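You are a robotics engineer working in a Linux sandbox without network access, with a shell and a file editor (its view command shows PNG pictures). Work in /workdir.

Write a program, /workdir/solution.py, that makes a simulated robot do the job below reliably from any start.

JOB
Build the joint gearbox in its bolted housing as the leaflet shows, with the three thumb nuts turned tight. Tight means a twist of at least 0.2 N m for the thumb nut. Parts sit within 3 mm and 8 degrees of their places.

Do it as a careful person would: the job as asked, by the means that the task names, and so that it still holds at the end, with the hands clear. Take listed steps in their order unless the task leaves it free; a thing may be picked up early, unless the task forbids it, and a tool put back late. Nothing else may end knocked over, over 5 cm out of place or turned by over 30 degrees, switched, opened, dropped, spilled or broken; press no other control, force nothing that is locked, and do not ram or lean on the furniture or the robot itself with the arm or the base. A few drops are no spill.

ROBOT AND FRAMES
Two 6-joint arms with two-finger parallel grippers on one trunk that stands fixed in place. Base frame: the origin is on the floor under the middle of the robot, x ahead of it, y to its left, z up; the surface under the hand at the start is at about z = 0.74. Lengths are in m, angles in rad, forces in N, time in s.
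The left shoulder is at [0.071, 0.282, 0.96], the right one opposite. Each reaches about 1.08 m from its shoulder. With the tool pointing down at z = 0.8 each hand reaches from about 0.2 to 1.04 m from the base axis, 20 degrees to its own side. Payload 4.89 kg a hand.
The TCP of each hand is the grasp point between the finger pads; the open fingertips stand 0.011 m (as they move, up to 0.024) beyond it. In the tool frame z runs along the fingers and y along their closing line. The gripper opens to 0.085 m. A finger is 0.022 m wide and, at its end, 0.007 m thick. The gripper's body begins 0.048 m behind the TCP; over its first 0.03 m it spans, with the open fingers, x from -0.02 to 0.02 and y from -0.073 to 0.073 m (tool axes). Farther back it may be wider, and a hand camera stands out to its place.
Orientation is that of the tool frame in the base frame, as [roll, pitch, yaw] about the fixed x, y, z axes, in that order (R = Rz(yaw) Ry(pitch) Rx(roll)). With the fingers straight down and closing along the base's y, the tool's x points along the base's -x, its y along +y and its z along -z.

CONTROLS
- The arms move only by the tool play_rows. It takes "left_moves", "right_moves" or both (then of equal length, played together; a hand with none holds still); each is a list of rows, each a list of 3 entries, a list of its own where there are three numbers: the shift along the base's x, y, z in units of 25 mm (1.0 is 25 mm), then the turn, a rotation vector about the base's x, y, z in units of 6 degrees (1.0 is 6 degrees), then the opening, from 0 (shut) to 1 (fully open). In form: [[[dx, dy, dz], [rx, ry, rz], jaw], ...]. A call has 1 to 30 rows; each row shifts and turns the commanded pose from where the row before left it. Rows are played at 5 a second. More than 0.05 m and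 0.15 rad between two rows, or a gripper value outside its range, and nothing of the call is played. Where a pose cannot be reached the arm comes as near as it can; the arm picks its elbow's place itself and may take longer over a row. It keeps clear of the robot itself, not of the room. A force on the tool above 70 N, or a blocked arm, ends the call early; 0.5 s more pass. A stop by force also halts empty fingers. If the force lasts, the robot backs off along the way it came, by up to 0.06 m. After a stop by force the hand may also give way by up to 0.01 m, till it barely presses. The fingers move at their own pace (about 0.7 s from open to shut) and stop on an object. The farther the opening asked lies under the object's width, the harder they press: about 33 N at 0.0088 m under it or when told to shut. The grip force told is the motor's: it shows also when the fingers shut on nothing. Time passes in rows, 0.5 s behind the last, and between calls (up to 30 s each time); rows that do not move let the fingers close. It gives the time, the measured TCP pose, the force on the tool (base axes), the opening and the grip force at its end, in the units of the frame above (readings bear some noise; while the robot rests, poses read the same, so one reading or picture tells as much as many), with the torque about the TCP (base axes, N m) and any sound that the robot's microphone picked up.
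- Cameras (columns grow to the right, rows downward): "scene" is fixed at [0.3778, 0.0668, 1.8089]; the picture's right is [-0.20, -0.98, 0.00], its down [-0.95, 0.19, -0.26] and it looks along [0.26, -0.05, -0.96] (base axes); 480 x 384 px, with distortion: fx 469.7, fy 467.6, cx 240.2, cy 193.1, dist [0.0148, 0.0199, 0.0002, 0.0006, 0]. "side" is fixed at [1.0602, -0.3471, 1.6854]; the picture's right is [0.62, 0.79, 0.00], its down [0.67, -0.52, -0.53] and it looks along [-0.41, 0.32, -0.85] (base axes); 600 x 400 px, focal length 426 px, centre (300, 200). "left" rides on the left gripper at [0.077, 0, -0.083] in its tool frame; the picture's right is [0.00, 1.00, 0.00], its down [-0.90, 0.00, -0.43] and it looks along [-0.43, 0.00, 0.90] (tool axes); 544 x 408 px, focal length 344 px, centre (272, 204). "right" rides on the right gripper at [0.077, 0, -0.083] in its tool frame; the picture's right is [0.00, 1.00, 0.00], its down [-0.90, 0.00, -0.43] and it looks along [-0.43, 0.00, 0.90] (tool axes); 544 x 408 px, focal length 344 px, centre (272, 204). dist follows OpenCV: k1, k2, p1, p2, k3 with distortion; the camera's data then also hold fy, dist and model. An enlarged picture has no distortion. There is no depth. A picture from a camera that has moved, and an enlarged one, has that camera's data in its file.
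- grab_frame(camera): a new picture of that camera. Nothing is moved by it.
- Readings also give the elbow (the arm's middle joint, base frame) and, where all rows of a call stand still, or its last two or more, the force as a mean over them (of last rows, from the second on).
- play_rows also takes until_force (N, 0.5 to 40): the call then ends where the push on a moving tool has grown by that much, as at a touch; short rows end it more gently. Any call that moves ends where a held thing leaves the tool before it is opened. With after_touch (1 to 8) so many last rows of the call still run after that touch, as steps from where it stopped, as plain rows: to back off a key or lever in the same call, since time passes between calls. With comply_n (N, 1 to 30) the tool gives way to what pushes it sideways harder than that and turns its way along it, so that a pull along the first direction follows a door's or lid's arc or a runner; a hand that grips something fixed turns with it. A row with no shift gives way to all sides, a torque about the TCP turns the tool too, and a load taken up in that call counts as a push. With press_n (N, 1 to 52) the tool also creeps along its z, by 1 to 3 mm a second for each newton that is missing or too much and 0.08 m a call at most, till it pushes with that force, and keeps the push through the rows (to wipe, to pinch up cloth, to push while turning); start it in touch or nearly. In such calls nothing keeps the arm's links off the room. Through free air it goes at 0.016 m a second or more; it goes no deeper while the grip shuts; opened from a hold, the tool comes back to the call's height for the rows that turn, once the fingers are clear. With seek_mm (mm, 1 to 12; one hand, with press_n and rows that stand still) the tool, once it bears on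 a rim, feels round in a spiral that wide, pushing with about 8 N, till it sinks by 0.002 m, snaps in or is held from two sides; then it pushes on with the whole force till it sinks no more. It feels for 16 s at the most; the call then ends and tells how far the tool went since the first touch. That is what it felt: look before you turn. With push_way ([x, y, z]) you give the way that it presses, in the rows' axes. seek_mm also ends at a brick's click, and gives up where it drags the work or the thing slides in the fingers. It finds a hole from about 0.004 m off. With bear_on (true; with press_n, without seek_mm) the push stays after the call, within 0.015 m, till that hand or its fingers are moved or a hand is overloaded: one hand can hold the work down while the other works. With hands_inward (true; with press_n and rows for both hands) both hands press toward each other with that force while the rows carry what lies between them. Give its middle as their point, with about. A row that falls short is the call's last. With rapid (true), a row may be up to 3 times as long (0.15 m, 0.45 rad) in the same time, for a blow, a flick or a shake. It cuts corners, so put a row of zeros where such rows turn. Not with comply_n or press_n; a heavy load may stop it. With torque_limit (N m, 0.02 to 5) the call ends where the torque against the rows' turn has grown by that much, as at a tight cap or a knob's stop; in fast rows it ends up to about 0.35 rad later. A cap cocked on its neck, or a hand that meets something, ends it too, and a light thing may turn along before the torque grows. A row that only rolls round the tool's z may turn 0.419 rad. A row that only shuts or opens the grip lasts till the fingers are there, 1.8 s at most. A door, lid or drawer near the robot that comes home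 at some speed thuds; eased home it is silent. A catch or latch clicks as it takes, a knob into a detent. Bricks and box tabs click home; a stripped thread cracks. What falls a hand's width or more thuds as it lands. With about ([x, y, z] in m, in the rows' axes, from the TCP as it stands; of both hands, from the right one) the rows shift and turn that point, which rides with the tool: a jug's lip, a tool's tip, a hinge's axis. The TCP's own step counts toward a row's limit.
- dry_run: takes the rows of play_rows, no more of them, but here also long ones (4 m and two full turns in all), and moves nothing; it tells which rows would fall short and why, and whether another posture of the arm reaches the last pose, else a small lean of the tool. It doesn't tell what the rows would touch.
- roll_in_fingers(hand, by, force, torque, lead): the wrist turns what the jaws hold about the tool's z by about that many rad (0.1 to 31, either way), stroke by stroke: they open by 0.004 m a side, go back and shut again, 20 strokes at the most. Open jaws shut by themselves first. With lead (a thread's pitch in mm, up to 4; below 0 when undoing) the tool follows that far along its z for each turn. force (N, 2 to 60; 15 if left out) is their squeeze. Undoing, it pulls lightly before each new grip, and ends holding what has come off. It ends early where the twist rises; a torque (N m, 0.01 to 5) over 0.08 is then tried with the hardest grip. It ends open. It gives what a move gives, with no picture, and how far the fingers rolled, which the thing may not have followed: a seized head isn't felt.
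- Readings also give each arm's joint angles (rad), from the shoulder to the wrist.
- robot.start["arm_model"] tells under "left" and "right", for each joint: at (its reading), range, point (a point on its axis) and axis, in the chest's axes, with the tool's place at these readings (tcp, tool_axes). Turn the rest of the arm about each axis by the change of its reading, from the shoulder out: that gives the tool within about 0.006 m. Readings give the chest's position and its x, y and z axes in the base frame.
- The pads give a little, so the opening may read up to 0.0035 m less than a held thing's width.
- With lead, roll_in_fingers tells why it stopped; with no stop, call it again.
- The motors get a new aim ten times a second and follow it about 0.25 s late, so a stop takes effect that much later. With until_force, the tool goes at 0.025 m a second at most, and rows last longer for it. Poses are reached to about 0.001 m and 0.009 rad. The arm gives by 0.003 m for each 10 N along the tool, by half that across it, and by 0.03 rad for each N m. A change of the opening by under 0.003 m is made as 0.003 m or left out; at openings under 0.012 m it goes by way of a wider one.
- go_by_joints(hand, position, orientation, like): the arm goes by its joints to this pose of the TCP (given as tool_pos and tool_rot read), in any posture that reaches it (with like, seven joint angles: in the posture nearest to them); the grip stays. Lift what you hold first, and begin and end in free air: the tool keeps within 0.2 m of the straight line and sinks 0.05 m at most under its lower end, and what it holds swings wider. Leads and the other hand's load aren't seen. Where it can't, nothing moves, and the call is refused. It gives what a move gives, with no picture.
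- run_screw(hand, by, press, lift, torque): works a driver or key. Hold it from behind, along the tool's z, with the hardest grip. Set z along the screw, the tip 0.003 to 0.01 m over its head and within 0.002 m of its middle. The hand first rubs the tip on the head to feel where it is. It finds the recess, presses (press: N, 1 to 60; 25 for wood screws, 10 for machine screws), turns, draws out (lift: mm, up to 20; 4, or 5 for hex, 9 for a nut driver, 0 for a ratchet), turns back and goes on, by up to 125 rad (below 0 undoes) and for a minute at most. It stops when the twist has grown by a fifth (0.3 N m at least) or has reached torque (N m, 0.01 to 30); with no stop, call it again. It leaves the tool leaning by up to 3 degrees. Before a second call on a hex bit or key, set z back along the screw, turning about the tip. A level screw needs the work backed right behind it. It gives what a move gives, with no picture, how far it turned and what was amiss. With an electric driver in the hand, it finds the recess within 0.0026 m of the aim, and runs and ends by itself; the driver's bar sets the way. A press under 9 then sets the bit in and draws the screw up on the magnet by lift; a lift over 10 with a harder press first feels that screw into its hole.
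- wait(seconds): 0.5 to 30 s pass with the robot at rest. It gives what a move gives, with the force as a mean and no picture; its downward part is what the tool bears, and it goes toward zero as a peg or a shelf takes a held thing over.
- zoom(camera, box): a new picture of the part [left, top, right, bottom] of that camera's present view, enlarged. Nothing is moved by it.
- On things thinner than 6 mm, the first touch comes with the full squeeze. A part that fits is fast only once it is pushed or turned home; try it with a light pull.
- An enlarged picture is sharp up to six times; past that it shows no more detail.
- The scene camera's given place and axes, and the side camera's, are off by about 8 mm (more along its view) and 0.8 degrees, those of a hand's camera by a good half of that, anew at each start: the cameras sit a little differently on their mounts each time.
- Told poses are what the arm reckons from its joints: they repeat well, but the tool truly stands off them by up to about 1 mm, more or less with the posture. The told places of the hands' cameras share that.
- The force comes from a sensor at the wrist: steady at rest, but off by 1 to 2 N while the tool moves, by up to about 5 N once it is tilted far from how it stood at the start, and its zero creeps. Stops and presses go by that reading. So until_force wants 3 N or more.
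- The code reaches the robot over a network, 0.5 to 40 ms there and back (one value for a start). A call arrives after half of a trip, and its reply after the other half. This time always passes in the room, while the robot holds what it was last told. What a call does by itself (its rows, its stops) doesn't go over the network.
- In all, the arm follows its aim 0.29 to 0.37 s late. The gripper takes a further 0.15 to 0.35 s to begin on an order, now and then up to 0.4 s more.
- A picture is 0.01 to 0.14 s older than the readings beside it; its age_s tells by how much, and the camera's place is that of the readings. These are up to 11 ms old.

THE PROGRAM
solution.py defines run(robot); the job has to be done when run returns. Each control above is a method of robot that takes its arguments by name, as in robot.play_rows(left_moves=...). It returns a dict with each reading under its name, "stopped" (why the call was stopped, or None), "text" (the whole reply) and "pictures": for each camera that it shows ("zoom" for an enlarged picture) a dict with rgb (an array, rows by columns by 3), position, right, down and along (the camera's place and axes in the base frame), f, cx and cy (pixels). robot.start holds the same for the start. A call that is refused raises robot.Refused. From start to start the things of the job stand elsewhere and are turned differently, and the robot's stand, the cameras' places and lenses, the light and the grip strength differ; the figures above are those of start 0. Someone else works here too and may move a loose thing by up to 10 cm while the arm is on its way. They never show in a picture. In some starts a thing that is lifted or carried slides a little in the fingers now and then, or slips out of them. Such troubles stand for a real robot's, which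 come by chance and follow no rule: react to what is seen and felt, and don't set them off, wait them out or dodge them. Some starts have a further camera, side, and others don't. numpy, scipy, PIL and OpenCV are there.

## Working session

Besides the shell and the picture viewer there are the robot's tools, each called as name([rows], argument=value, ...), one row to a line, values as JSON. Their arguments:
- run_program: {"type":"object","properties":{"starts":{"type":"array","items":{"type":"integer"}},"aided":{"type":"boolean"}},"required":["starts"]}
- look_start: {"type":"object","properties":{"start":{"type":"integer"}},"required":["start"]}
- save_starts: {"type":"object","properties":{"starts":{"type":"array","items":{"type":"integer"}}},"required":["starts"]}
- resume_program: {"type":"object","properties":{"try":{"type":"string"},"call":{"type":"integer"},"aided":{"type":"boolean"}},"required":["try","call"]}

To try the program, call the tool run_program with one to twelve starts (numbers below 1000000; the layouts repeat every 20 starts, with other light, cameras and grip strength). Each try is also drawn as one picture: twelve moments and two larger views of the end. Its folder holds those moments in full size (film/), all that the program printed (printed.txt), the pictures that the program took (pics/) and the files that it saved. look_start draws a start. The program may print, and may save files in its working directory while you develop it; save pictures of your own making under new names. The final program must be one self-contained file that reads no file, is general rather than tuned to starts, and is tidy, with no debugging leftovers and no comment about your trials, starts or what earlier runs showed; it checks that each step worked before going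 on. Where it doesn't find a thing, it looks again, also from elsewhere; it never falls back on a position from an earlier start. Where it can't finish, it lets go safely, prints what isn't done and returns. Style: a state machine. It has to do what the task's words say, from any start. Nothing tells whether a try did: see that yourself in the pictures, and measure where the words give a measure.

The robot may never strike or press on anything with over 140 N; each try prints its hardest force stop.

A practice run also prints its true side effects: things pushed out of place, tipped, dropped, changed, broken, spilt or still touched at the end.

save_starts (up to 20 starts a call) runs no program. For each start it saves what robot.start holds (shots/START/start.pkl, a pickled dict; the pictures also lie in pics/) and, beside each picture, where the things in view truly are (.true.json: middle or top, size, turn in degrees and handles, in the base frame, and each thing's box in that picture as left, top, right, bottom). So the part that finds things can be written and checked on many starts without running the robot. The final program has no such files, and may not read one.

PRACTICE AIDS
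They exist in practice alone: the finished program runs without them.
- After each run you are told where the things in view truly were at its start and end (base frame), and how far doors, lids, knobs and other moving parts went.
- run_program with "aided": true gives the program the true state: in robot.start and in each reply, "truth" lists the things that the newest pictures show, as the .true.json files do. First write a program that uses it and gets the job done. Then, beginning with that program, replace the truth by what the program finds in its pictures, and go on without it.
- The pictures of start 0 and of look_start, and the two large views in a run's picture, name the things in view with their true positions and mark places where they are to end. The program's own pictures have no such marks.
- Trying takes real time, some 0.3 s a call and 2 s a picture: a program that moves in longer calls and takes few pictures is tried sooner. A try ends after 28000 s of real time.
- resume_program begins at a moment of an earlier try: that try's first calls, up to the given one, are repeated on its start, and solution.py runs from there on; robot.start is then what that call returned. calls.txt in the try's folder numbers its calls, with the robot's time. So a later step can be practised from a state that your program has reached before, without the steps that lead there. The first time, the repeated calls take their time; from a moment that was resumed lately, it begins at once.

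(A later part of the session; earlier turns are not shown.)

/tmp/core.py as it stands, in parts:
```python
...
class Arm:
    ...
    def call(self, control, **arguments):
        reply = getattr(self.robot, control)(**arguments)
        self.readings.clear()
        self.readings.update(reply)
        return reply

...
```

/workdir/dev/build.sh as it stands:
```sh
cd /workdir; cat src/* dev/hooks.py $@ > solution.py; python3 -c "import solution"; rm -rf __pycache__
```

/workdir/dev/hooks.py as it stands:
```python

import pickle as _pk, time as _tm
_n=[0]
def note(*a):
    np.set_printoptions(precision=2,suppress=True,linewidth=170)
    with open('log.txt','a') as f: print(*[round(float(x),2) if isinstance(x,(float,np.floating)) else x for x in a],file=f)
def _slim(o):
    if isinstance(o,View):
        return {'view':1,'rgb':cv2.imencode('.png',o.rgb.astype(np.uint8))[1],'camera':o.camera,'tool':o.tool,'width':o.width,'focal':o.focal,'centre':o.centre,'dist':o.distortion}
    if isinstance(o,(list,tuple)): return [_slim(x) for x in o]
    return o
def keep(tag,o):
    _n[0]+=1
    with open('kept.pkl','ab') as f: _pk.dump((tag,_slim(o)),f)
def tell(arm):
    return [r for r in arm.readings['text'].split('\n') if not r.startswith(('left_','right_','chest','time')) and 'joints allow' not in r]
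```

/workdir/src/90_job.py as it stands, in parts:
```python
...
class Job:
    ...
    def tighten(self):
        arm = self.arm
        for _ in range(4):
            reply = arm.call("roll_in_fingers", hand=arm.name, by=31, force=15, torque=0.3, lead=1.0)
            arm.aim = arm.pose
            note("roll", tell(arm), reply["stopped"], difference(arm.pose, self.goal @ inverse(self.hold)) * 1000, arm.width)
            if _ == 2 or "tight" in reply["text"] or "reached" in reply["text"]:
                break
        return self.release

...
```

run_program(starts=[1,2,3,4,5,6,7,8])

```text
start 1: the program ran to its end; ended at 1029 s after 407 calls; force stops 0; side effects: none; picture: runs/012_start1/film.png
truly, at the start (base frame, m): ring pin middle [0.41, 0.083, 0.76], turned 38.0 degrees; ring pin middle [0.451, -0.024, 0.76], turned -160.0 degrees; ring pin middle [0.54, 0.303, 0.76], turned -50.0 degrees; ring pin middle [0.395, -0.025, 0.76], turned -121.0 degrees; ring pin middle [0.656, -0.05, 0.76], turned 43.0 degrees; ring pin middle [0.433, -0.15, 0.76], turned 34.0 degrees; ring pin middle [0.653, -0.016, 0.76], turned 69.0 degrees; ring pin middle [0.557, 0.05, 0.76], turned 111.0 degrees; ring pin middle [0.551, 0.248, 0.76], turned 115.0 degrees; cam middle [0.381, 0.289, 0.75], turned -120.0 degrees; lobed disc middle [0.422, 0.171, 0.749], turned 14.0 degrees; output flange middle [0.421, -0.485, 0.764], turned 8.0 degrees; gearbox cover middle [0.589, -0.213, 0.748], turned -18.0 degrees; spacer middle [0.679, -0.372, 0.754], turned 92.0 degrees; spacer middle [0.614, -0.457, 0.754], turned -109.0 degrees; spacer middle [0.451, -0.244, 0.754], turned -124.0 degrees
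truly, at the end (base frame, m): ring pin middle [0.567, -0.005, 0.78], turned 44.0 degrees; ring pin middle [0.508, -0.026, 0.78], turned -170.0 degrees; ring pin middle [0.592, -0.026, 0.78], turned -80.0 degrees; ring pin middle [0.519, -0.087, 0.78], turned -122.0 degrees; ring pin middle [0.503, -0.058, 0.78], turned 102.0 degrees; ring pin middle [0.533, -0.005, 0.78], turned 44.0 degrees; ring pin middle [0.55, -0.098, 0.78], turned 38.0 degrees; ring pin middle [0.597, -0.058, 0.78], turned 102.0 degrees; ring pin middle [0.581, -0.087, 0.78], turned 85.0 degrees; cam middle [0.55, -0.053, 0.782], turned -90.0 degrees; lobed disc middle [0.551, -0.053, 0.781], turned -45.0 degrees; output flange middle [0.55, -0.05, 0.798], turned 45.0 degrees; gearbox cover middle [0.54, -0.057, 0.809], turned 30.0 degrees; spacer middle [0.55, 0.018, 0.786], turned -160.0 degrees; spacer middle [0.61, -0.085, 0.786], turned -119.0 degrees; spacer middle [0.49, -0.085, 0.786], turned -105.0 degrees
The gearbox is built.

start 2: the program ran to its end; ended at 1043 s after 406 calls; force stops 0; side effects: none; picture: runs/012_start2/film.png
truly, at the start (base frame, m): ring pin middle [0.855, 0.272, 0.76], turned -80.0 degrees; ring pin middle [0.59, 0.037, 0.76], turned 158.0 degrees; ring pin middle [0.809, 0.205, 0.76], turned 2.0 degrees; ring pin middle [0.855, 0.058, 0.76], turned 178.0 degrees; ring pin middle [0.516, 0.114, 0.76], turned 69.0 degrees; ring pin middle [0.735, 0.356, 0.76], turned 0.0 degrees; ring pin middle [0.814, 0.241, 0.76], turned -20.0 degrees; ring pin middle [0.497, 0.228, 0.76], turned 162.0 degrees; ring pin middle [0.776, 0.279, 0.76], turned -30.0 degrees; cam middle [0.495, 0.17, 0.75], turned 124.0 degrees; lobed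 disc middle [0.605, 0.366, 0.749], turned -123.0 degrees; output flange middle [0.504, -0.047, 0.764], turned 81.0 degrees; gearbox cover middle [0.765, -0.157, 0.748], turned 39.0 degrees; spacer middle [0.595, -0.204, 0.754], turned 85.0 degrees; spacer middle [0.603, 0.162, 0.754], turned -81.0 degrees; spacer middle [0.505, -0.236, 0.754], turned 91.0 degrees
truly, at the end (base frame, m): ring pin middle [0.716, 0.095, 0.78], turned -99.0 degrees; ring pin middle [0.669, 0.013, 0.78], turned 158.0 degrees; ring pin middle [0.653, 0.042, 0.78], turned -68.0 degrees; ring pin middle [0.747, 0.042, 0.78], turned 109.0 degrees; ring pin middle [0.658, 0.074, 0.78], turned 69.0 degrees; ring pin middle [0.7, 0.002, 0.78], turned -30.0 degrees; ring pin middle [0.684, 0.095, 0.78], turned -40.0 degrees; ring pin middle [0.742, 0.074, 0.78], turned 153.0 degrees; ring pin middle [0.731, 0.013, 0.78], turned -50.0 degrees; cam middle [0.7, 0.047, 0.782], turned -90.0 degrees; lobed disc middle [0.7, 0.047, 0.781], turned 135.0 degrees; output flange middle [0.7, 0.05, 0.798], turned 90.0 degrees; gearbox cover middle [0.69, 0.044, 0.809], turned 30.0 degrees; spacer middle [0.7, 0.119, 0.786], turned 164.0 degrees; spacer middle [0.64, 0.015, 0.786], turned -10.0 degrees; spacer middle [0.759, 0.015, 0.786], turned 50.0 degrees
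The gearbox is built.

start 3: the program ran to its end; ended at 1071 s after 404 calls; force stops 0; side effects: none; picture: runs/012_start3/film.png
truly, at the start (base frame, m): ring pin middle [0.4, 0.007, 0.76], turned -141.0 degrees; ring pin middle [0.463, 0.173, 0.765], turned 93.0 degrees; ring pin middle [0.462, 0.321, 0.76], turned -16.0 degrees; ring pin middle [0.298, 0.042, 0.76], turned 92.0 degrees; ring pin middle [0.604, 0.22, 0.76], turned 143.0 degrees; ring pin middle [0.612, 0.336, 0.76], turned 50.0 degrees; ring pin middle [0.633, 0.179, 0.76], turned -168.0 degrees; ring pin middle [0.418, 0.106, 0.76], turned -61.0 degrees; ring pin middle [0.622, -0.037, 0.76], turned 12.0 degrees; cam middle [0.327, 0.29, 0.75], turned -156.0 degrees; lobed disc middle [0.351, -0.072, 0.749], turned 112.0 degrees; output flange middle [0.301, -0.19, 0.764], turned 79.0 degrees; gearbox cover middle [0.57, -0.264, 0.749], turned 24.0 degrees; spacer middle [0.405, -0.409, 0.754], turned 70.0 degrees; spacer middle [0.541, -0.406, 0.754], turned -149.0 degrees; spacer middle [0.407, -0.158, 0.754], turned 172.0 degrees
truly, at the end (base frame, m): ring pin middle [0.531, -0.037, 0.78], turned -110.0 degrees; ring pin middle [0.469, -0.037, 0.78], turned 71.0 degrees; ring pin middle [0.5, -0.048, 0.78], turned -55.0 degrees; ring pin middle [0.458, 0.024, 0.78], turned 101.0 degrees; ring pin middle [0.547, -0.008, 0.78], turned 113.0 degrees; ring pin middle [0.517, 0.045, 0.78], turned 20.0 degrees; ring pin middle [0.453, -0.008, 0.78], turned 122.0 degrees; ring pin middle [0.541, 0.024, 0.78], turned -38.0 degrees; ring pin middle [0.484, 0.045, 0.78], turned 61.0 degrees; cam middle [0.5, -0.003, 0.782], turned -91.0 degrees; lobed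 disc middle [0.5, -0.003, 0.781], turned 90.0 degrees; output flange middle [0.5, 0.0, 0.798], turned 90.0 degrees; gearbox cover middle [0.49, -0.006, 0.809], turned 30.0 degrees; spacer middle [0.5, 0.069, 0.786], turned -180.0 degrees; spacer middle [0.56, -0.034, 0.786], turned -169.0 degrees; spacer middle [0.441, -0.035, 0.786], turned -179.0 degrees
The gearbox is built.

start 4: the program ran to its end; ended at 1149 s after 410 calls; force stops 0; side effects: none; picture: runs/012_start4/film.png
truly, at the start (base frame, m): ring pin middle [0.515, 0.129, 0.76], turned 23.0 degrees; ring pin middle [0.56, 0.339, 0.76], turned 25.0 degrees; ring pin middle [0.444, 0.051, 0.76], turned 151.0 degrees; ring pin middle [0.689, 0.509, 0.76], turned 41.0 degrees; ring pin middle [0.603, 0.201, 0.76], turned 81.0 degrees; ring pin middle [0.524, 0.181, 0.76], turned 50.0 degrees; ring pin middle [0.473, 0.237, 0.76], turned -117.0 degrees; ring pin middle [0.52, 0.226, 0.76], turned -37.0 degrees; ring pin middle [0.731, 0.212, 0.76], turned -128.0 degrees; cam middle [0.52, 0.426, 0.75], turned 57.0 degrees; lobed disc middle [0.463, 0.324, 0.749], turned 176.0 degrees; output flange middle [0.512, -0.132, 0.764], turned -117.0 degrees; gearbox cover middle [0.672, -0.102, 0.749], turned -175.0 degrees; spacer middle [0.517, 0.0, 0.754], turned -49.0 degrees; spacer middle [0.546, 0.049, 0.754], turned -1.0 degrees; spacer middle [0.751, -0.299, 0.754], turned -53.0 degrees
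truly, at the end (base frame, m): ring pin middle [0.667, 0.145, 0.78], turned 22.0 degrees; ring pin middle [0.692, 0.124, 0.78], turned 4.0 degrees; ring pin middle [0.65, 0.052, 0.78], turned 161.0 degrees; ring pin middle [0.634, 0.145, 0.78], turned 41.0 degrees; ring pin middle [0.603, 0.092, 0.78], turned 21.0 degrees; ring pin middle [0.619, 0.064, 0.78], turned 40.0 degrees; ring pin middle [0.608, 0.124, 0.78], turned -127.0 degrees; ring pin middle [0.681, 0.063, 0.78], turned -48.0 degrees; ring pin middle [0.697, 0.092, 0.78], turned 162.0 degrees; cam middle [0.65, 0.097, 0.782], turned -88.0 degrees; lobed disc middle [0.651, 0.097, 0.781], turned 90.0 degrees; output flange middle [0.65, 0.1, 0.798], turned -87.0 degrees; gearbox cover middle [0.661, 0.094, 0.809], turned 150.0 degrees; spacer middle [0.59, 0.066, 0.786], turned 10.0 degrees; spacer middle [0.65, 0.169, 0.786], turned 90.0 degrees; spacer middle [0.71, 0.066, 0.786], turned -71.0 degrees
414 s, grasp: the spacer is not where it was
The gearbox is built.

start 5: the program ran to its end; ended at 1094 s after 406 calls; force stops 0; side effects: none; picture: runs/012_start5/film.png
truly, at the start (base frame, m): ring pin middle [0.533, 0.026, 0.76], turned 175.0 degrees; ring pin middle [0.801, 0.042, 0.76], turned -45.0 degrees; ring pin middle [0.568, 0.079, 0.76], turned 84.0 degrees; ring pin middle [0.564, 0.121, 0.76], turned 22.0 degrees; ring pin middle [0.763, 0.289, 0.76], turned 170.0 degrees; ring pin middle [0.63, 0.148, 0.76], turned -155.0 degrees; ring pin middle [0.869, 0.019, 0.76], turned 64.0 degrees; ring pin middle [0.824, 0.179, 0.76], turned 162.0 degrees; ring pin middle [0.83, 0.097, 0.76], turned -76.0 degrees; cam middle [0.714, 0.319, 0.75], turned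 -95.0 degrees; lobed disc middle [0.667, 0.411, 0.749], turned 123.0 degrees; output flange middle [0.558, -0.036, 0.764], turned 11.0 degrees; gearbox cover middle [0.713, -0.153, 0.749], turned -158.0 degrees; spacer middle [0.733, -0.295, 0.754], turned -113.0 degrees; spacer middle [0.768, -0.456, 0.754], turned -78.0 degrees; spacer middle [0.529, -0.349, 0.754], turned -16.0 degrees
truly, at the end (base frame, m): ring pin middle [0.7, -0.048, 0.78], turned 175.0 degrees; ring pin middle [0.653, -0.008, 0.78], turned -114.0 degrees; ring pin middle [0.741, 0.025, 0.78], turned 85.0 degrees; ring pin middle [0.669, -0.036, 0.78], turned 12.0 degrees; ring pin middle [0.717, 0.046, 0.78], turned 150.0 degrees; ring pin middle [0.658, 0.024, 0.78], turned -165.0 degrees; ring pin middle [0.747, -0.008, 0.78], turned 3.0 degrees; ring pin middle [0.731, -0.037, 0.78], turned 149.0 degrees; ring pin middle [0.684, 0.046, 0.78], turned -36.0 degrees; cam middle [0.7, -0.002, 0.782], turned -90.0 degrees; lobed disc middle [0.7, -0.002, 0.781], turned 45.0 degrees; output flange middle [0.7, 0.0, 0.798], turned 0.0 degrees; gearbox cover middle [0.7, 0.012, 0.809], turned -89.0 degrees; spacer middle [0.7, 0.069, 0.786], turned -22.0 degrees; spacer middle [0.641, -0.035, 0.786], turned 25.0 degrees; thumb nut middle [0.64, -0.034, 0.814], turned -68.0 degrees
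The gearbox is built.

start 6: the program ran to its end; ended at 1033 s after 404 calls; force stops 0; side effects: none; picture: runs/012_start6/film.png
truly, at the start (base frame, m): ring pin middle [0.591, 0.357, 0.76], turned 145.0 degrees; ring pin middle [0.797, 0.305, 0.76], turned 106.0 degrees; ring pin middle [0.578, 0.224, 0.76], turned 27.0 degrees; ring pin middle [0.536, 0.045, 0.76], turned 94.0 degrees; ring pin middle [0.521, -0.068, 0.76], turned -16.0 degrees; ring pin middle [0.748, 0.082, 0.76], turned 52.0 degrees; ring pin middle [0.781, 0.197, 0.76], turned 140.0 degrees; ring pin middle [0.786, -0.1, 0.76], turned 171.0 degrees; ring pin middle [0.768, 0.159, 0.76], turned 51.0 degrees; cam middle [0.5, -0.024, 0.75], turned -93.0 degrees; lobed disc middle [0.504, 0.246, 0.749], turned -90.0 degrees; output flange middle [0.462, 0.096, 0.764], turned 40.0 degrees; gearbox cover middle [0.633, -0.172, 0.748], turned 107.0 degrees; spacer middle [0.476, -0.4, 0.754], turned -178.0 degrees; spacer middle [0.758, -0.23, 0.754], turned -158.0 degrees; spacer middle [0.55, -0.362, 0.754], turned 83.0 degrees
truly, at the end (base frame, m): ring pin middle [0.691, 0.024, 0.78], turned 115.0 degrees; ring pin middle [0.619, -0.037, 0.78], turned 76.0 degrees; ring pin middle [0.681, -0.037, 0.78], turned 7.0 degrees; ring pin middle [0.609, 0.024, 0.78], turned 94.0 degrees; ring pin middle [0.65, -0.048, 0.78], turned -6.0 degrees; ring pin middle [0.603, -0.008, 0.78], turned -28.0 degrees; ring pin middle [0.633, 0.045, 0.78], turned 170.0 degrees; ring pin middle [0.697, -0.008, 0.78], turned -119.0 degrees; ring pin middle [0.666, 0.045, 0.78], turned 41.0 degrees; cam middle [0.65, -0.003, 0.782], turned -90.0 degrees; lobed disc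 middle [0.651, -0.003, 0.781], turned -180.0 degrees; output flange middle [0.65, 0.0, 0.798], turned 45.0 degrees; gearbox cover middle [0.66, -0.006, 0.809], turned 150.0 degrees; spacer middle [0.59, -0.034, 0.786], turned -128.0 degrees; spacer middle [0.709, -0.034, 0.786], turned 172.0 degrees; spacer middle [0.651, 0.069, 0.786], turned -177.0 degrees
The gearbox is built.

start 7: the program ran to its end; ended at 1135 s after 409 calls; force stops 0; side effects: none; picture: runs/012_start7/film.png
truly, at the start (base frame, m): ring pin middle [0.802, -0.053, 0.76], turned -143.0 degrees; ring pin middle [0.606, 0.105, 0.76], turned 56.0 degrees; ring pin middle [0.746, 0.271, 0.76], turned 175.0 degrees; ring pin middle [0.859, 0.178, 0.76], turned -141.0 degrees; ring pin middle [0.863, 0.265, 0.76], turned -111.0 degrees; ring pin middle [0.643, 0.323, 0.76], turned -3.0 degrees; ring pin middle [0.512, -0.064, 0.76], turned 167.0 degrees; ring pin middle [0.537, 0.109, 0.76], turned -27.0 degrees; ring pin middle [0.794, 0.285, 0.76], turned -108.0 degrees; cam middle [0.615, 0.059, 0.75], turned 89.0 degrees; lobed disc middle [0.591, 0.216, 0.749], turned 79.0 degrees; output flange middle [0.606, -0.521, 0.764], turned 67.0 degrees; gearbox cover middle [0.724, -0.255, 0.749], turned -60.0 degrees; spacer middle [0.573, -0.121, 0.754], turned 161.0 degrees; spacer middle [0.516, -0.487, 0.754], turned 138.0 degrees; spacer middle [0.776, -0.424, 0.754], turned 6.0 degrees
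truly, at the end (base frame, m): ring pin middle [0.731, -0.087, 0.78], turned -113.0 degrees; ring pin middle [0.747, -0.058, 0.78], turned 46.0 degrees; ring pin middle [0.669, -0.087, 0.78], turned 145.0 degrees; ring pin middle [0.653, -0.058, 0.78], turned 149.0 degrees; ring pin middle [0.683, -0.005, 0.78], turned -91.0 degrees; ring pin middle [0.658, -0.026, 0.78], turned -33.0 degrees; ring pin middle [0.716, -0.005, 0.78], turned 177.0 degrees; ring pin middle [0.7, -0.098, 0.78], turned -37.0 degrees; ring pin middle [0.742, -0.026, 0.78], turned -148.0 degrees; cam middle [0.7, -0.053, 0.782], turned -89.0 degrees; lobed disc middle [0.7, -0.053, 0.781], turned 0.0 degrees; output flange middle [0.7, -0.05, 0.798], turned 90.0 degrees; gearbox cover middle [0.701, -0.038, 0.809], turned -90.0 degrees; spacer middle [0.64, -0.084, 0.786], turned 171.0 degrees; spacer middle [0.7, 0.019, 0.786], turned -102.0 degrees; spacer middle [0.76, -0.085, 0.786], turned -14.0 degrees
683 s, grasp: the thumb nut is not where it was
The gearbox is built.

start 8: the program ran to its end; ended at 1084 s after 402 calls; force stops 0; side effects: none; picture: runs/012_start8/film.png
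truly, at the start (base frame, m): ring pin middle [0.485, 0.449, 0.76], turned 39.0 degrees; ring pin middle [0.448, 0.278, 0.76], turned -169.0 degrees; ring pin middle [0.395, 0.242, 0.76], turned 143.0 degrees; ring pin middle [0.374, 0.175, 0.76], turned -146.0 degrees; ring pin middle [0.521, 0.039, 0.76], turned 110.0 degrees; ring pin middle [0.619, 0.41, 0.76], turned 180.0 degrees; ring pin middle [0.391, 0.295, 0.76], turned -98.0 degrees; ring pin middle [0.516, 0.499, 0.76], turned -180.0 degrees; ring pin middle [0.317, 0.334, 0.76], turned -67.0 degrees; cam middle [0.288, 0.196, 0.75], turned -159.0 degrees; lobed disc middle [0.308, 0.476, 0.749], turned 82.0 degrees; output flange middle [0.38, -0.103, 0.764], turned -128.0 degrees; gearbox cover middle [0.525, -0.065, 0.749], turned 84.0 degrees; spacer middle [0.324, 0.129, 0.754], turned 62.0 degrees; spacer middle [0.377, -0.228, 0.754], turned -123.0 degrees; spacer middle [0.561, -0.314, 0.754], turned -175.0 degrees
truly, at the end (base frame, m): ring pin middle [0.541, 0.174, 0.78], turned 9.0 degrees; ring pin middle [0.469, 0.113, 0.78], turned 172.0 degrees; ring pin middle [0.459, 0.174, 0.78], turned 133.0 degrees; ring pin middle [0.5, 0.102, 0.78], turned -146.0 degrees; ring pin middle [0.547, 0.142, 0.78], turned 50.0 degrees; ring pin middle [0.453, 0.142, 0.78], turned 80.0 degrees; ring pin middle [0.517, 0.195, 0.78], turned -107.0 degrees; ring pin middle [0.484, 0.195, 0.78], turned 180.0 degrees; ring pin middle [0.531, 0.113, 0.78], turned -97.0 degrees; cam middle [0.5, 0.147, 0.782], turned -90.0 degrees; lobed disc middle [0.501, 0.147, 0.781], turned -135.0 degrees; output flange middle [0.5, 0.15, 0.798], turned -90.0 degrees; gearbox cover middle [0.51, 0.145, 0.809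], turned 150.0 degrees; spacer middle [0.56, 0.115, 0.786], turned 62.0 degrees; spacer middle [0.441, 0.116, 0.786], turned -145.0 degrees; thumb nut middle [0.56, 0.115, 0.814], turned -10.0 degrees
The gearbox is built.
```

```bash
cd /workdir; tail -32 runs/012_start1/log.txt | cut -c1-420; grep -c SEEK runs/012_*/log.txt; grep -h -B3 -A3 TROUBLE runs/012_*/log.txt | cut -c1-200
```

```text
above [ 0.48 -0.14  0.7  -1.15 -1.64 -1.9 ] [ 0.4 -0.5 -1.7]
down stopped in row 13 (right hand): the force on the tool changed by as mu [ 0.38 -0.14  0.6  -1.15 -1.64 -2.9 ] [-0.4  0.3 -1.7]
sight thumb nut right [ 460.45 -377.39  740.26] [ 0.5  -0.62 -0.  ] 0.0 0.87
merit 5.78 yaw -0.23
sight thumb nut right [ 460.72 -377.3   740.26] [0.27 0.09 0.  ] 0.0 0.86
grip 27.0 [ 0.47 -0.09 -0.62 -2.   -1.59  5.4 ] [-0.12 -0.16  0.63]
held 27.0 [-0.02 -0.21 -0.38  7.04  1.86 -0.  ] 0.93
above [ 0.07  0.34 -0.19  1.6  -3.41  6.16] [-0.07 -0.4   0.01]
down stopped in row 5 (right hand): the force on the tool changed by as muc [ 0.07 -0.06  5.91  1.6  -3.41  6.16] [-0.4  0.   0.5]
roll ['fingers rolled: 17.453', 'strokes: 7'] None [   -0.83     0.04     4.71    -6.22     3.8  -1739.86] 0.04
roll ['fingers rolled: 15.708', 'strokes: 6'] None [   -0.83    -0.16     3.01     0.54    13.84 -1739.84] 0.04
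roll ['fingers rolled: 4.904', 'strokes: 4', 'stopped: the twist at the wrist rose to the torque asked for'] the twist at the wrist rose to the torque asked for [ -0.63   0.54   2.41  12.37  16.06 153.12] 0.04
sight thumb nut right [ 514.46 -365.47  740.26] [ 0.5 -0.7 -0. ] -0.0 0.96
merit 6.44 yaw -0.18
sight thumb nut right [ 514.69 -365.53  740.26] [ 0.24 -0.06  0.  ] -0.0 0.95
grip 27.0 [ 0.07 -0.27 -0.3   1.22 -2.24  5.19] [-0.05 -0.52  0.66]
held 27.0 [ 0.3  -0.24 -0.54  2.87  1.13  0.01] 0.91
above [ 0.12  0.46  0.06  4.24 -3.32 -1.85] [ 0.   -0.32  0.35]
down stopped in row 5 (right hand): the force on the tool changed by as muc [ 0.12  0.56  6.06  6.12 -4.54  0.16] [ 0.6 -0.1 -0.2]
roll ['fingers rolled: 18.5', 'strokes: 7'] None [   -0.68     0.56     4.16     2.42    -7.23 -2789.02] 0.04
roll ['fingers rolled: 15.708', 'strokes: 6'] None [   -0.68    -0.04     2.76   -17.72    -5.39 -2790.03] 0.04
roll ['fingers rolled: 3.578', 'strokes: 4', 'stopped: the twist at the wrist rose to the torque asked for'] the twist at the wrist rose to the torque asked for [  -0.68    0.36    2.86  -14.49    4.79 -420.82] 0.04
sight thumb nut right [ 660.68 -427.08  740.26] [-0.27 -0.81 -0.  ] 0.0 0.95
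merit 5.27 yaw -0.24
sight thumb nut right [ 660.97 -426.87  740.26] [0.29 0.21 0.  ] 0.0 0.93
grip 27.0 [ 0.47  0.08  0.49 -0.84  3.29 -5.29] [ 0.14 -0.34  0.74]
held 27.0 [ 0.18 -0.23 -0.08  1.06  4.39  0.  ] 0.95
above [ 0.28 -0.31  0.34  2.86 -2.2  -2.05] [ 0.15 -0.18  0.42]
down stopped in row 5 (right hand): the force on the tool changed by as muc [-0.22  0.39  6.54  2.86 -2.2  -2.05] [-0.1 -0.5  0.9]
roll ['fingers rolled: 19.373', 'strokes: 7'] None [  -0.02   -0.51    4.14   17.6     5.44 2615.88] 0.04
roll ['fingers rolled: 15.708', 'strokes: 6'] None [   0.08    0.29    2.94   -3.08   -8.95 2610.93] 0.04
roll ['fingers rolled: 2.286', 'strokes: 3', 'stopped: the twist at the wrist rose to the torque asked for'] the twist at the wrist rose to the torque asked for [   -0.32    -0.41     2.64     7.22     4.6  -2499.26] 0.04
runs/012_start1/log.txt:3
runs/012_start2/log.txt:0
runs/012_start3/log.txt:3
runs/012_start4/log.txt:2
runs/012_start5/log.txt:1
runs/012_start6/log.txt:0
runs/012_start7/log.txt:0
runs/012_start8/log.txt:2
sight spacer right [ 752.32 -298.59  740.14] [-0.06 -0.15 -0.  ] -0.0 0.99
merit 6.84 yaw -0.02
sight spacer right [ 750.1  -298.77  740.14] [-2.22 -0.18  0.  ] 0.0 0.0
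TROUBLE grasp the spacer is not where it was
recover 30.0 [ 750.75 -298.53  804.31] [-0.23 -0.22  0.26]
now [('spacer', array([ 0.72, -0.36])), ('spacer', array([0.55, 0.05]))]
sight spacer right [ 719.94 -356.64  740.14] [-0.82  0.39 -0.  ] 0.0 0.99
--
sight thumb nut right [569.97 -41.31 739.86] [-0.7   0.52 -0.  ] 0.0 0.96
merit 5.21 yaw 0.43
sight thumb nut right [575.18 -43.99 739.86] [ 5.21 -2.68  0.  ] 0.0 0.01
TROUBLE grasp the thumb nut is not where it was
recover 38.4 [569.65 -41.29 790.69] [0.43 0.39 1.15]
now [('thumb nut', array([ 0.53, -0.07])), ('thumb nut', array([ 0.83, -0.46]))]
sight thumb nut right [530.41 -74.67 739.86] [-0.24 -0.38 -0.  ] 0.0 0.96
```

View /workdir/runs/012_start1/film.png

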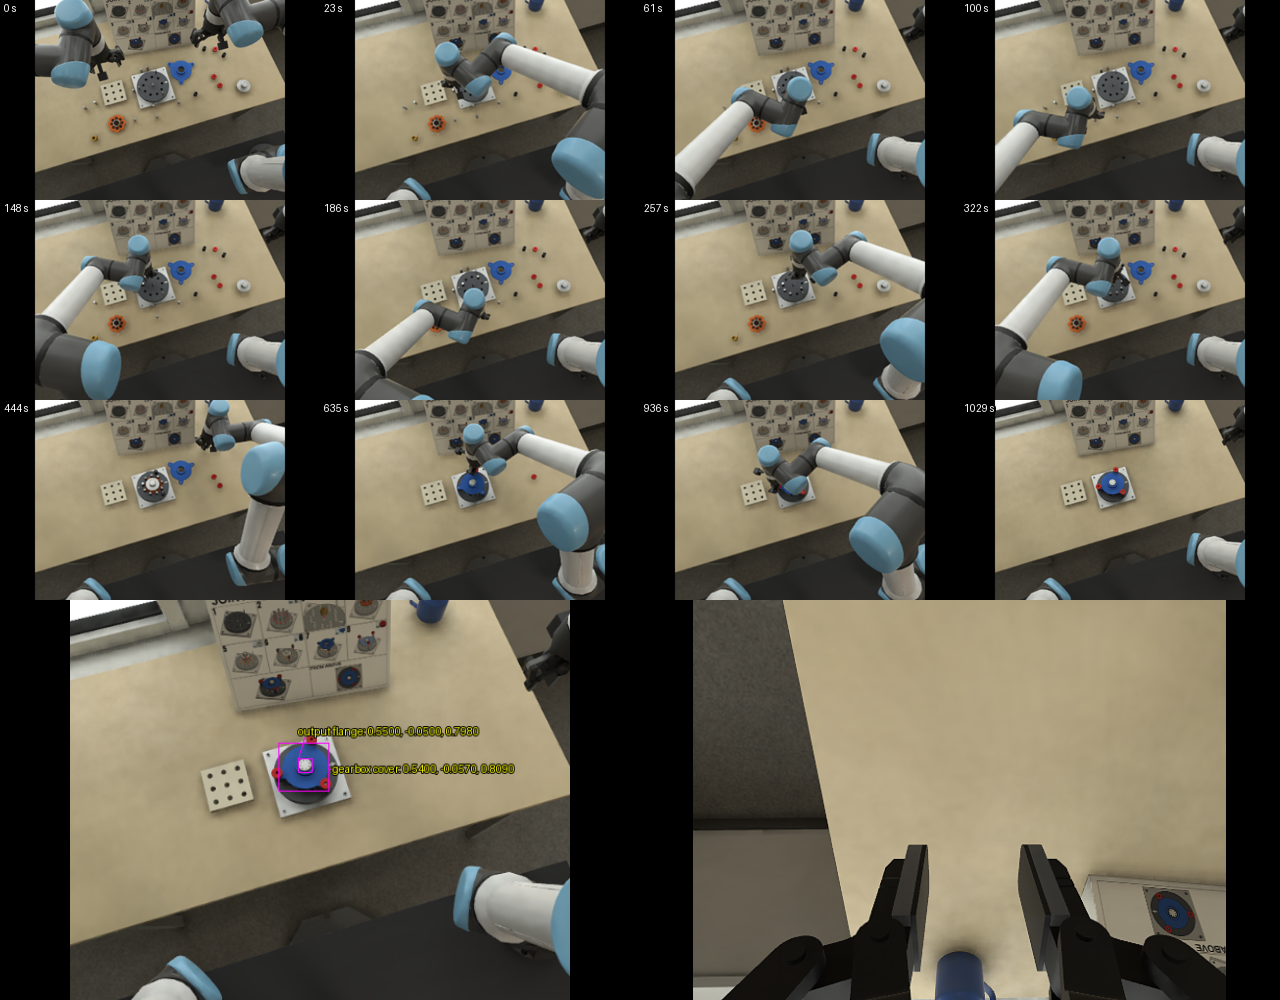

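```bash
cd /workdir && for n in 1 3 4 5 8; do echo "== $n"; grep -B5 -A1 SEEK runs/012_start$n/log.txt | grep -v '^above\|^--' | sed 's/stopped in row//; s/the force on the tool changed by as muc*//; s/sight \(.*\) \(left\|right\) \[.*/\1 \2/' | cut -c1-330; done; grep -h "^roll" runs/012_*/log.txt | awk 'NR%3==0' | cut -c1-60 | sort | uniq -c | wc -l;  grep -h "^roll" runs/012_*/log.txt | grep -c "torque asked"
```

```text
== 1
ring pin left
grip 12.2 [-0.16  0.67 -0.73 -0.41 -2.05  0.89] [ 0.41 -0.29  0.46]
held 12.2 [-0.49 -0.65 -0.12  5.69 -4.97 -0.02] 0.72
down  5 (left hand): h [-0.28 -0.17  9.8   0.94  1.77  2.27] [ 0.5 -0.2  0. ]
SEEK  2 (left hand): it sank and bears again, or is held from two sides; the commanded pose is now the measured one ['the left tool went since the first touch: [-0.0002, 0.0015, -0.0006]', 'stopped in row 2 (left hand): it sank and bears again, or is held from two sides; the commanded pose is now the measured one'] [ -0.86   1.6
down2  3 (left hand): h [ -0.86   1.51  -0.49 -18.39   4.2   -9.81] [ 0.1 -2.1  0.2]
cam left
grip 24.7 [-0.33 -0.26  0.72 -1.57 -3.01 -1.11] [-0.13 -0.23  0.18]
held 24.7 [ 0.01 -0.38  0.05 -2.89 -2.91 -0.01] 0.83
down  10 (left hand):  [ 0.07  0.54 17.04  4.88 -4.12  0.81] [-1.6  0.6 -1.5]
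SEEK  2 (left hand): it sank and bears again, or is held from two sides; the commanded pose is now the measured one ['the left tool went since the first touch: [-0.0001, 0.0002, -0.0175]', 'stopped in row 2 (left hand): it sank and bears again, or is held from two sides; the commanded pose is now the measured one'] [-0.05  0.33 
down2  3 (left hand): h [-0.05  0.33 -0.13  3.49 -6.07  0.79] [ 0.4 -0.3  0.4]
spacer right
grip 17.5 [ 0.28 -0.25  1.05  1.85  1.76 -1.11] [-0.07  0.13  0.62]
held 17.1 [-0.06 -0.41 -0.41  4.62  3.78  0.02] 0.85
down  5 (right hand):  [ 0.4   0.69 41.   -0.96 -1.22 -5.05] [-0.5 -0.2  0.7]
SEEK  2 (right hand): it sank and bears again, or is held from two sides; the commanded pose is now the measured one ['the right tool went since the first touch: [-0.0007, -0.0007, 0.0]', 'stopped in row 2 (right hand): it sank and bears again, or is held from two sides; the commanded pose is now the measured one'] [-0.36 -0.38 
down2  3 (right hand):  [-0.26 -0.38 -0.35  9.27 -7.88 -3.08] [-0.1  0.   0. ]
== 3
ring pin left
grip 12.0 [ 0.01 -0.18 -0.32 -3.47  0.92  3.35] [-0.43 -0.53  0.51]
held 12.0 [ 0.07  0.66 -0.7  -3.27  6.19 -0.02] 0.54
down  8 (left hand): h [ 1.31 -0.55  6.09 -2.97  4.49 -2.26] [ 1.2 -0.7  0.1]
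SEEK  2 (left hand): it sank and bears again, or is held from two sides; the commanded pose is now the measured one ['the left tool went since the first touch: [0.0003, -0.0003, -0.0098]', 'stopped in row 2 (left hand): it sank and bears again, or is held from two sides; the commanded pose is now the measured one'] [ 1.35 -1.27 
down2  2 (left hand): h [ 1.45 -1.27 -5.08 -8.1  -2.9  -2.28] [-0.5 -0.4  1.4]
ring pin left
grip 11.7 [ 0.45 -0.33 -0.58 -3.75  4.15  1.39] [-0.38  0.12  0.62]
held 11.7 [-0.11  0.11  0.27 11.06 -2.32  0.01] 0.96
down  5 (left hand): h [ 0.26 -0.18 10.13 -0.88  0.47 -2.39] [-0.6 -0.5  0. ]
SEEK  2 (left hand): it sank and bears again, or is held from two sides; the commanded pose is now the measured one ['the left tool went since the first touch: [-0.0008, -0.0014, -0.0003]', 'stopped in row 2 (left hand): it sank and bears again, or is held from two sides; the commanded pose is now the measured one'] [ -0.52  -1.
down2  3 (left hand): h [ -0.32  -1.47  -0.51  13.72 -15.13  -2.33] [0.6 0.5 1.3]
spacer right
grip 17.7 [-0.24 -0.43  0.18 -1.54  0.4  -1.56] [-0.42  0.33  1.12]
held 17.7 [-0.13  0.05 -0.16  1.96  1.46 -0.  ] 0.82
down  5 (right hand):  [ 0.51  0.53 40.8  -2.78 -0.53  3.58] [-0.8 -0.1  0.9]
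SEEK  2 (right hand): it sank and bears again, or is held from two sides; the commanded pose is now the measured one ['the right tool went since the first touch: [-0.0007, -0.0004, -0.041]', 'stopped in row 2 (right hand): it sank and bears again, or is held from two sides; the commanded pose is now the measured one'] [-0.09  0.
down2  3 (right hand):  [-0.19  0.06 -0.07  1.51 -3.45  3.59] [0.  0.4 1.8]
== 4
spacer right
grip 17.2 [ 0.14 -0.32 -0.38 -5.31  1.16  2.  ] [ 0.2  -0.25  0.8 ]
held 17.2 [ 0.69  0.02 -0.84  6.43 -0.87 -1.96] 0.92
down  17 (right hand):  [-0.34  0.65  9.41 -2.07 -2.82  2.94] [-0.8 -0.2 -0.1]
SEEK  2 (right hand): it sank and bears again, or is held from two sides; the commanded pose is now the measured one ['the right tool went since the first touch: [-0.0008, -0.0007, -0.0001]', 'stopped in row 2 (right hand): it sank and bears again, or is held from two sides; the commanded pose is now the measured one'] [-0.76  1
down2  3 (right hand):  [-0.86  0.81  0.05 -1.94  1.97 -5.59] [-0.4 -0.6  0.3]
gearbox cover right
grip 48.8 [ 0.24 -0.1  -0.24 -2.09  1.47 -1.21] [-0.56 -0.63  1.48]
held 48.4 [-0.05  0.08 -0.05  2.48 -4.96  0.36] 0.67
down  8 (right hand):  [-0.64  0.17 14.59  3.02 -1.   -3.94] [-0.9 -0.8 -1.4]
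SEEK  2 (right hand): it sank and bears again, or is held from two sides; the commanded pose is now the measured one ['the right tool went since the first touch: [0.0001, -0.0012, -0.0147]', 'stopped in row 2 (right hand): it sank and bears again, or is held from two sides; the commanded pose is now the measured one'] [-0.26 -0.
down2  3 (right hand):  [-0.16 -0.67 -0.4   3.53 -6.28 53.07] [-1.   0.2 -2.1]
== 5
ring pin left
grip 11.6 [ 0.27  0.31  0.17 -1.58  0.22  2.53] [ 0.53 -0.51  0.9 ]
held 11.6 [-0.36 -0.22  0.11 11.22 -3.63  0.  ] 0.85
down  6 (left hand): h [ 0.37  0.06 10.03 -1.3   2.51  0.9 ] [ 0.  -0.2  0.3]
SEEK None ['the left tool went since the first touch: [-0.0009, 0.0001, -0.0035]'] [-0.71  0.34 -3.4  -5.96 -5.43 -8.12] [-0.39  0.41  7.76]
down2  2 (left hand): h [ -0.91   0.54  -3.2   -6.55 -10.49  -8.12] [ 2.5 -0.9  1. ]
== 8
cam left
grip 24.8 [ 0.23  0.42  0.64  1.5  -0.55 -5.08] [-0.28  0.12  0.38]
held 24.8 [-0.49 -0.19  0.14 -2.51 -3.37 -0.46] 0.82
down  10 (left hand):  [-0.13 -0.16 17.07 -1.49  1.33 -1.18] [-0.6 -0.1 -0.9]
SEEK  2 (left hand): it sank and bears again, or is held from two sides; the commanded pose is now the measured one ['the left tool went since the first touch: [-0.0005, -0.0006, -0.0003]', 'stopped in row 2 (left hand): it sank and bears again, or is held from two sides; the commanded pose is now the measured one'] [-0.98 -0.68
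down2  3 (left hand): h [-0.88 -0.68 -0.25  8.8  -5.16 -0.17] [ 0.2 -0.1  0.2]
spacer left
grip 18.1 [ 0.84  0.08  0.37  4.95 -2.61  4.34] [-0.49 -0.17  0.31]
held 18.1 [-0.38 -0.26  0.3  -1.43  3.63  0.02] 0.8
down  5 (left hand): h [ 0.3  -0.04 41.04  4.89 -1.44 -0.61] [-0.8 -0.3  0.5]
SEEK  2 (left hand): it sank and bears again, or is held from two sides; the commanded pose is now the measured one ['the left tool went since the first touch: [-0.001, -0.001, 0.0]', 'stopped in row 2 (left hand): it sank and bears again, or is held from two sides; the commanded pose is now the measured one'] [-0.68 -1.11 -0.04
down2  3 (left hand): h [-0.58 -1.11 -0.04 12.37 -8.72  3.41] [ 0.6  0.  -0.1]
20
23
```

```bash
cd /workdir && python3 - <<'E'
import re,glob,numpy as np
np.set_printoptions(precision=1,suppress=True,linewidth=170)
for f in sorted(glob.glob('runs/012_*/log.txt')):
    L=open(f).read().split('\n'); print(f,L[0],'|',L[1])
    for i,l in enumerate(L):
        if l.startswith('sight'): name=l.split('[')[0][6:]
        if l.startswith('held'):
            d=np.array(l[l.index('[')+1:l.index(']')].split(),float); s=float(l.split()[-1])
            dn=L[i+2]; e=np.array(dn[dn.index('[')+1:dn.index(']')].split(),float)
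            if np.abs(d[:3]).max()>0.9 or np.abs(d[3:]).max()>16 or s<0.55 or (abs(e[2])>1.2 and 'nut' not in name): print('   ',name,d,s,e[:3])
E
python3 dev/chk_survey.py 012_start{1,2,3,4,5,6,7,8}
```

```text
runs/012_start1/log.txt right 9 [-6.29 -0.41  0.47] [550.46 -49.77 740.26] -90.0 0.11 | left 9 [-3.58  6.1  -7.17] [550.84 -49.32 740.44] -90.13 0.13
    ring pin left  [-0.5 -0.7 -0.1  5.7 -5.  -0. ] 0.72 [-0.3 -0.2  9.8]
    cam left  [ 0.  -0.4  0.1 -2.9 -2.9 -0. ] 0.83 [ 0.1  0.5 17. ]
    spacer right  [-0.1 -0.4 -0.4  4.6  3.8  0. ] 0.85 [ 0.4  0.7 41. ]
runs/012_start2/log.txt right 9 [ 2.96 -2.63 -5.81] [700.08  50.35 740.39] -90.09 0.15 | left 9 [ 1.68 -2.42 -4.46] [699.34  50.11 740.23] -89.91 0.13
runs/012_start3/log.txt right 9 [-2.24 -4.5  -0.04] [500.6    0.5  740.06] -89.92 0.14 | left 9 [-1.12  3.01  2.83] [500.65   0.54 740.56] -89.87 0.13
    ring pin left  [ 0.1  0.7 -0.7 -3.3  6.2 -0. ] 0.54 [ 1.3 -0.6  6.1]
    ring pin left  [-0.1  0.1  0.3 11.1 -2.3  0. ] 0.96 [ 0.3 -0.2 10.1]
    spacer right  [-0.1  0.1 -0.2  2.   1.5 -0. ] 0.82 [ 0.5  0.5 40.8]
runs/012_start4/log.txt right 9 [-1.61 -0.46 -6.6 ] [650.89 100.56 740.14] -89.97 0.14 | left 9 [-1.96  1.3   6.31] [650.07 100.57 740.58] -90.03 0.13
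    spacer right  [ 0.7  0.  -0.8  6.4 -0.9 -2. ] 0.92 [-0.3  0.7  9.4]
    gearbox cover right  [-0.1  0.1 -0.1  2.5 -5.   0.4] 0.67 [-0.6  0.2 14.6]
runs/012_start5/log.txt right 9 [-1.33 -0.03 -2.71] [700.12   0.98 740.15] -90.01 0.15 | left 9 [ 1.06  5.08 -1.95] [700.87   1.25 740.52] -90.02 0.14
    ring pin left  [-0.4 -0.2  0.1 11.2 -3.6  0. ] 0.85 [ 0.4  0.1 10. ]
runs/012_start6/log.txt right 9 [ 3.75  0.07 -8.64] [650.3    0.92 739.91] -89.88 0.14 | left 9 [-3.73 -4.67 -2.58] [651.14   0.49 740.73] -89.97 0.15
runs/012_start7/log.txt right 9 [-0.83 -1.12 -3.55] [698.67 -49.33 739.86] -89.92 0.12 | left 9 [ 0.45 -3.07 -0.51] [699.28 -49.93 741.01] -89.98 0.15
runs/012_start8/log.txt right 9 [ 2.97  1.34 -0.89] [499.59 150.77 739.67] -90.01 0.13 | left 9 [-1.45  2.31 -4.72] [500.79 149.55 740.41] -89.97 0.13
    cam left  [-0.5 -0.2  0.1 -2.5 -3.4 -0.5] 0.82 [-0.1 -0.2 17.1]
    spacer left  [-0.4 -0.3  0.3 -1.4  3.6  0. ] 0.8 [ 0.3 -0.  41. ]
start1 L 0.69  pin [0.88 0.39]/[0.35 0.01]; cam [0.9 0.8]; disc [0.97 0.89]; flange [0.99 0.72]; spacer [0.88 0.86]/[0.63 0.06]; cover [0.86 0.78]/[0.5  0.01]; nut [0.96 0.88]
start2 L 0.62  pin [0.86 0.39]/[0.33 0.02]; cam [0.86 0.81]; disc [0.97 0.93]; flange [0.92 0.63]; spacer [0.89 0.79]/[0.59 0.01]; cover [0.84 0.74]; nut [0.95 0.82]
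start3 L 0.8  pin [0.82 0.41]/[0.33 0.1 ]; cam [0.94 0.85]; disc [0.97 0.95]; flange [0.97 0.67]; spacer [0.88 0.89]/[0.53 0.03]; cover [0.84 0.83]; nut [0.96 0.89]
start4 L 0.8  pin [0.88 0.42]/[0.83 0.  ]; cam [0.93 0.85]; disc [0.98 0.9 ]; flange [0.98 0.61]; spacer [0.91 0.74]/[0.61 0.07]; cover [0.84 0.81]; nut [0.95 0.9 ]
start5 L 0.72  pin [0.88 0.39]/[0.31 0.07]; cam [0.9  0.86]; disc [0.98 0.94]; flange [0.99 0.61]; spacer [0.9  0.83]/[0.54 0.02]; cover [0.84 0.74]/[0.56 0.03]; nut [0.96 0.86]
start6 L 0.8  pin [0.92 0.39]/[0.38 0.21]; cam [0.95 0.76]; disc [0.99 0.92]; flange [0.99 0.54]; spacer [0.89 0.87]/[0.54 0.04]; cover [0.84 0.76]/[0.58 0.03]; nut [0.96 0.83]
start7 L 0.61  pin [0.84 0.32]/[0.75 0.09]; cam [0.93 0.72]; disc [0.97 0.88]; flange [0.99 0.67]/[0.31 0.  ]; spacer [0.92 0.85]/[0.6  0.02]; cover [0.84 0.83]; nut [0.96 0.81]
start8 L 0.73  pin [0.87 0.41]/[0.72 0.11]; cam [0.9 0.8]; disc [0.98 0.9 ]; flange [0.98 0.65]; spacer [0.9  0.88]/[0.56 0.03]; cover [0.84 0.85]; nut [0.95 0.86]
```

```bash
cd /workdir && python3 - <<'E'
p='src/90_job.py'; s=open(p).read()
s=s.replace('''        for _ in range(4):
            reply = arm.call("roll''','''        for _ in range(6):
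            reply = arm.call("roll''').replace('''if _ == 2 or "tight" in reply["text"] or "reached" in reply["text"]:''','''if reply["stopped"]:''')
open(p,'w').write(s)
E
sh dev/build.sh; grep -h "^roll" runs/012_*/log.txt | cut -c1-48,120-260 | sed 's/fingers rolled//; s/the twist at the wrist rose to the torque asked for//' | awk '{print $4}' | tr '\n' ' '
```

```text
'strokes: 'strokes: 'strokes: 'strokes: 'strokes: 'strokes: 'strokes: 'strokes: 'strokes: 'strokes: 'strokes: 'strokes: 'strokes: 'strokes: 'strokes: 'strokes: 'strokes: 'strokes: 'strokes: 'strokes: 'strokes: 'strokes: 'strokes: 'strokes: 'strokes: 'strokes: 'strokes: 'strokes: 'strokes: 'strokes: 'strokes: 'strokes: 'strokes: 'strokes: 'strokes: 'strokes: 'strokes: 'strokes: 'strokes: 'strokes: 'strokes: 'strokes: 'strokes: 'strokes: 'strokes: 'strokes: 'strokes: 'strokes: 'strokes: 'strokes: 'strokes: 'strokes: 'strokes: 'strokes: 'strokes: 'strokes: 'strokes: 'strokes: 'strokes: 'strokes: 'strokes: 'strokes: 'strokes: 'strokes: 'strokes: 'strokes: 'strokes: 'strokes: 'strokes: 'strokes: 'strokes: 'strokes: 
```

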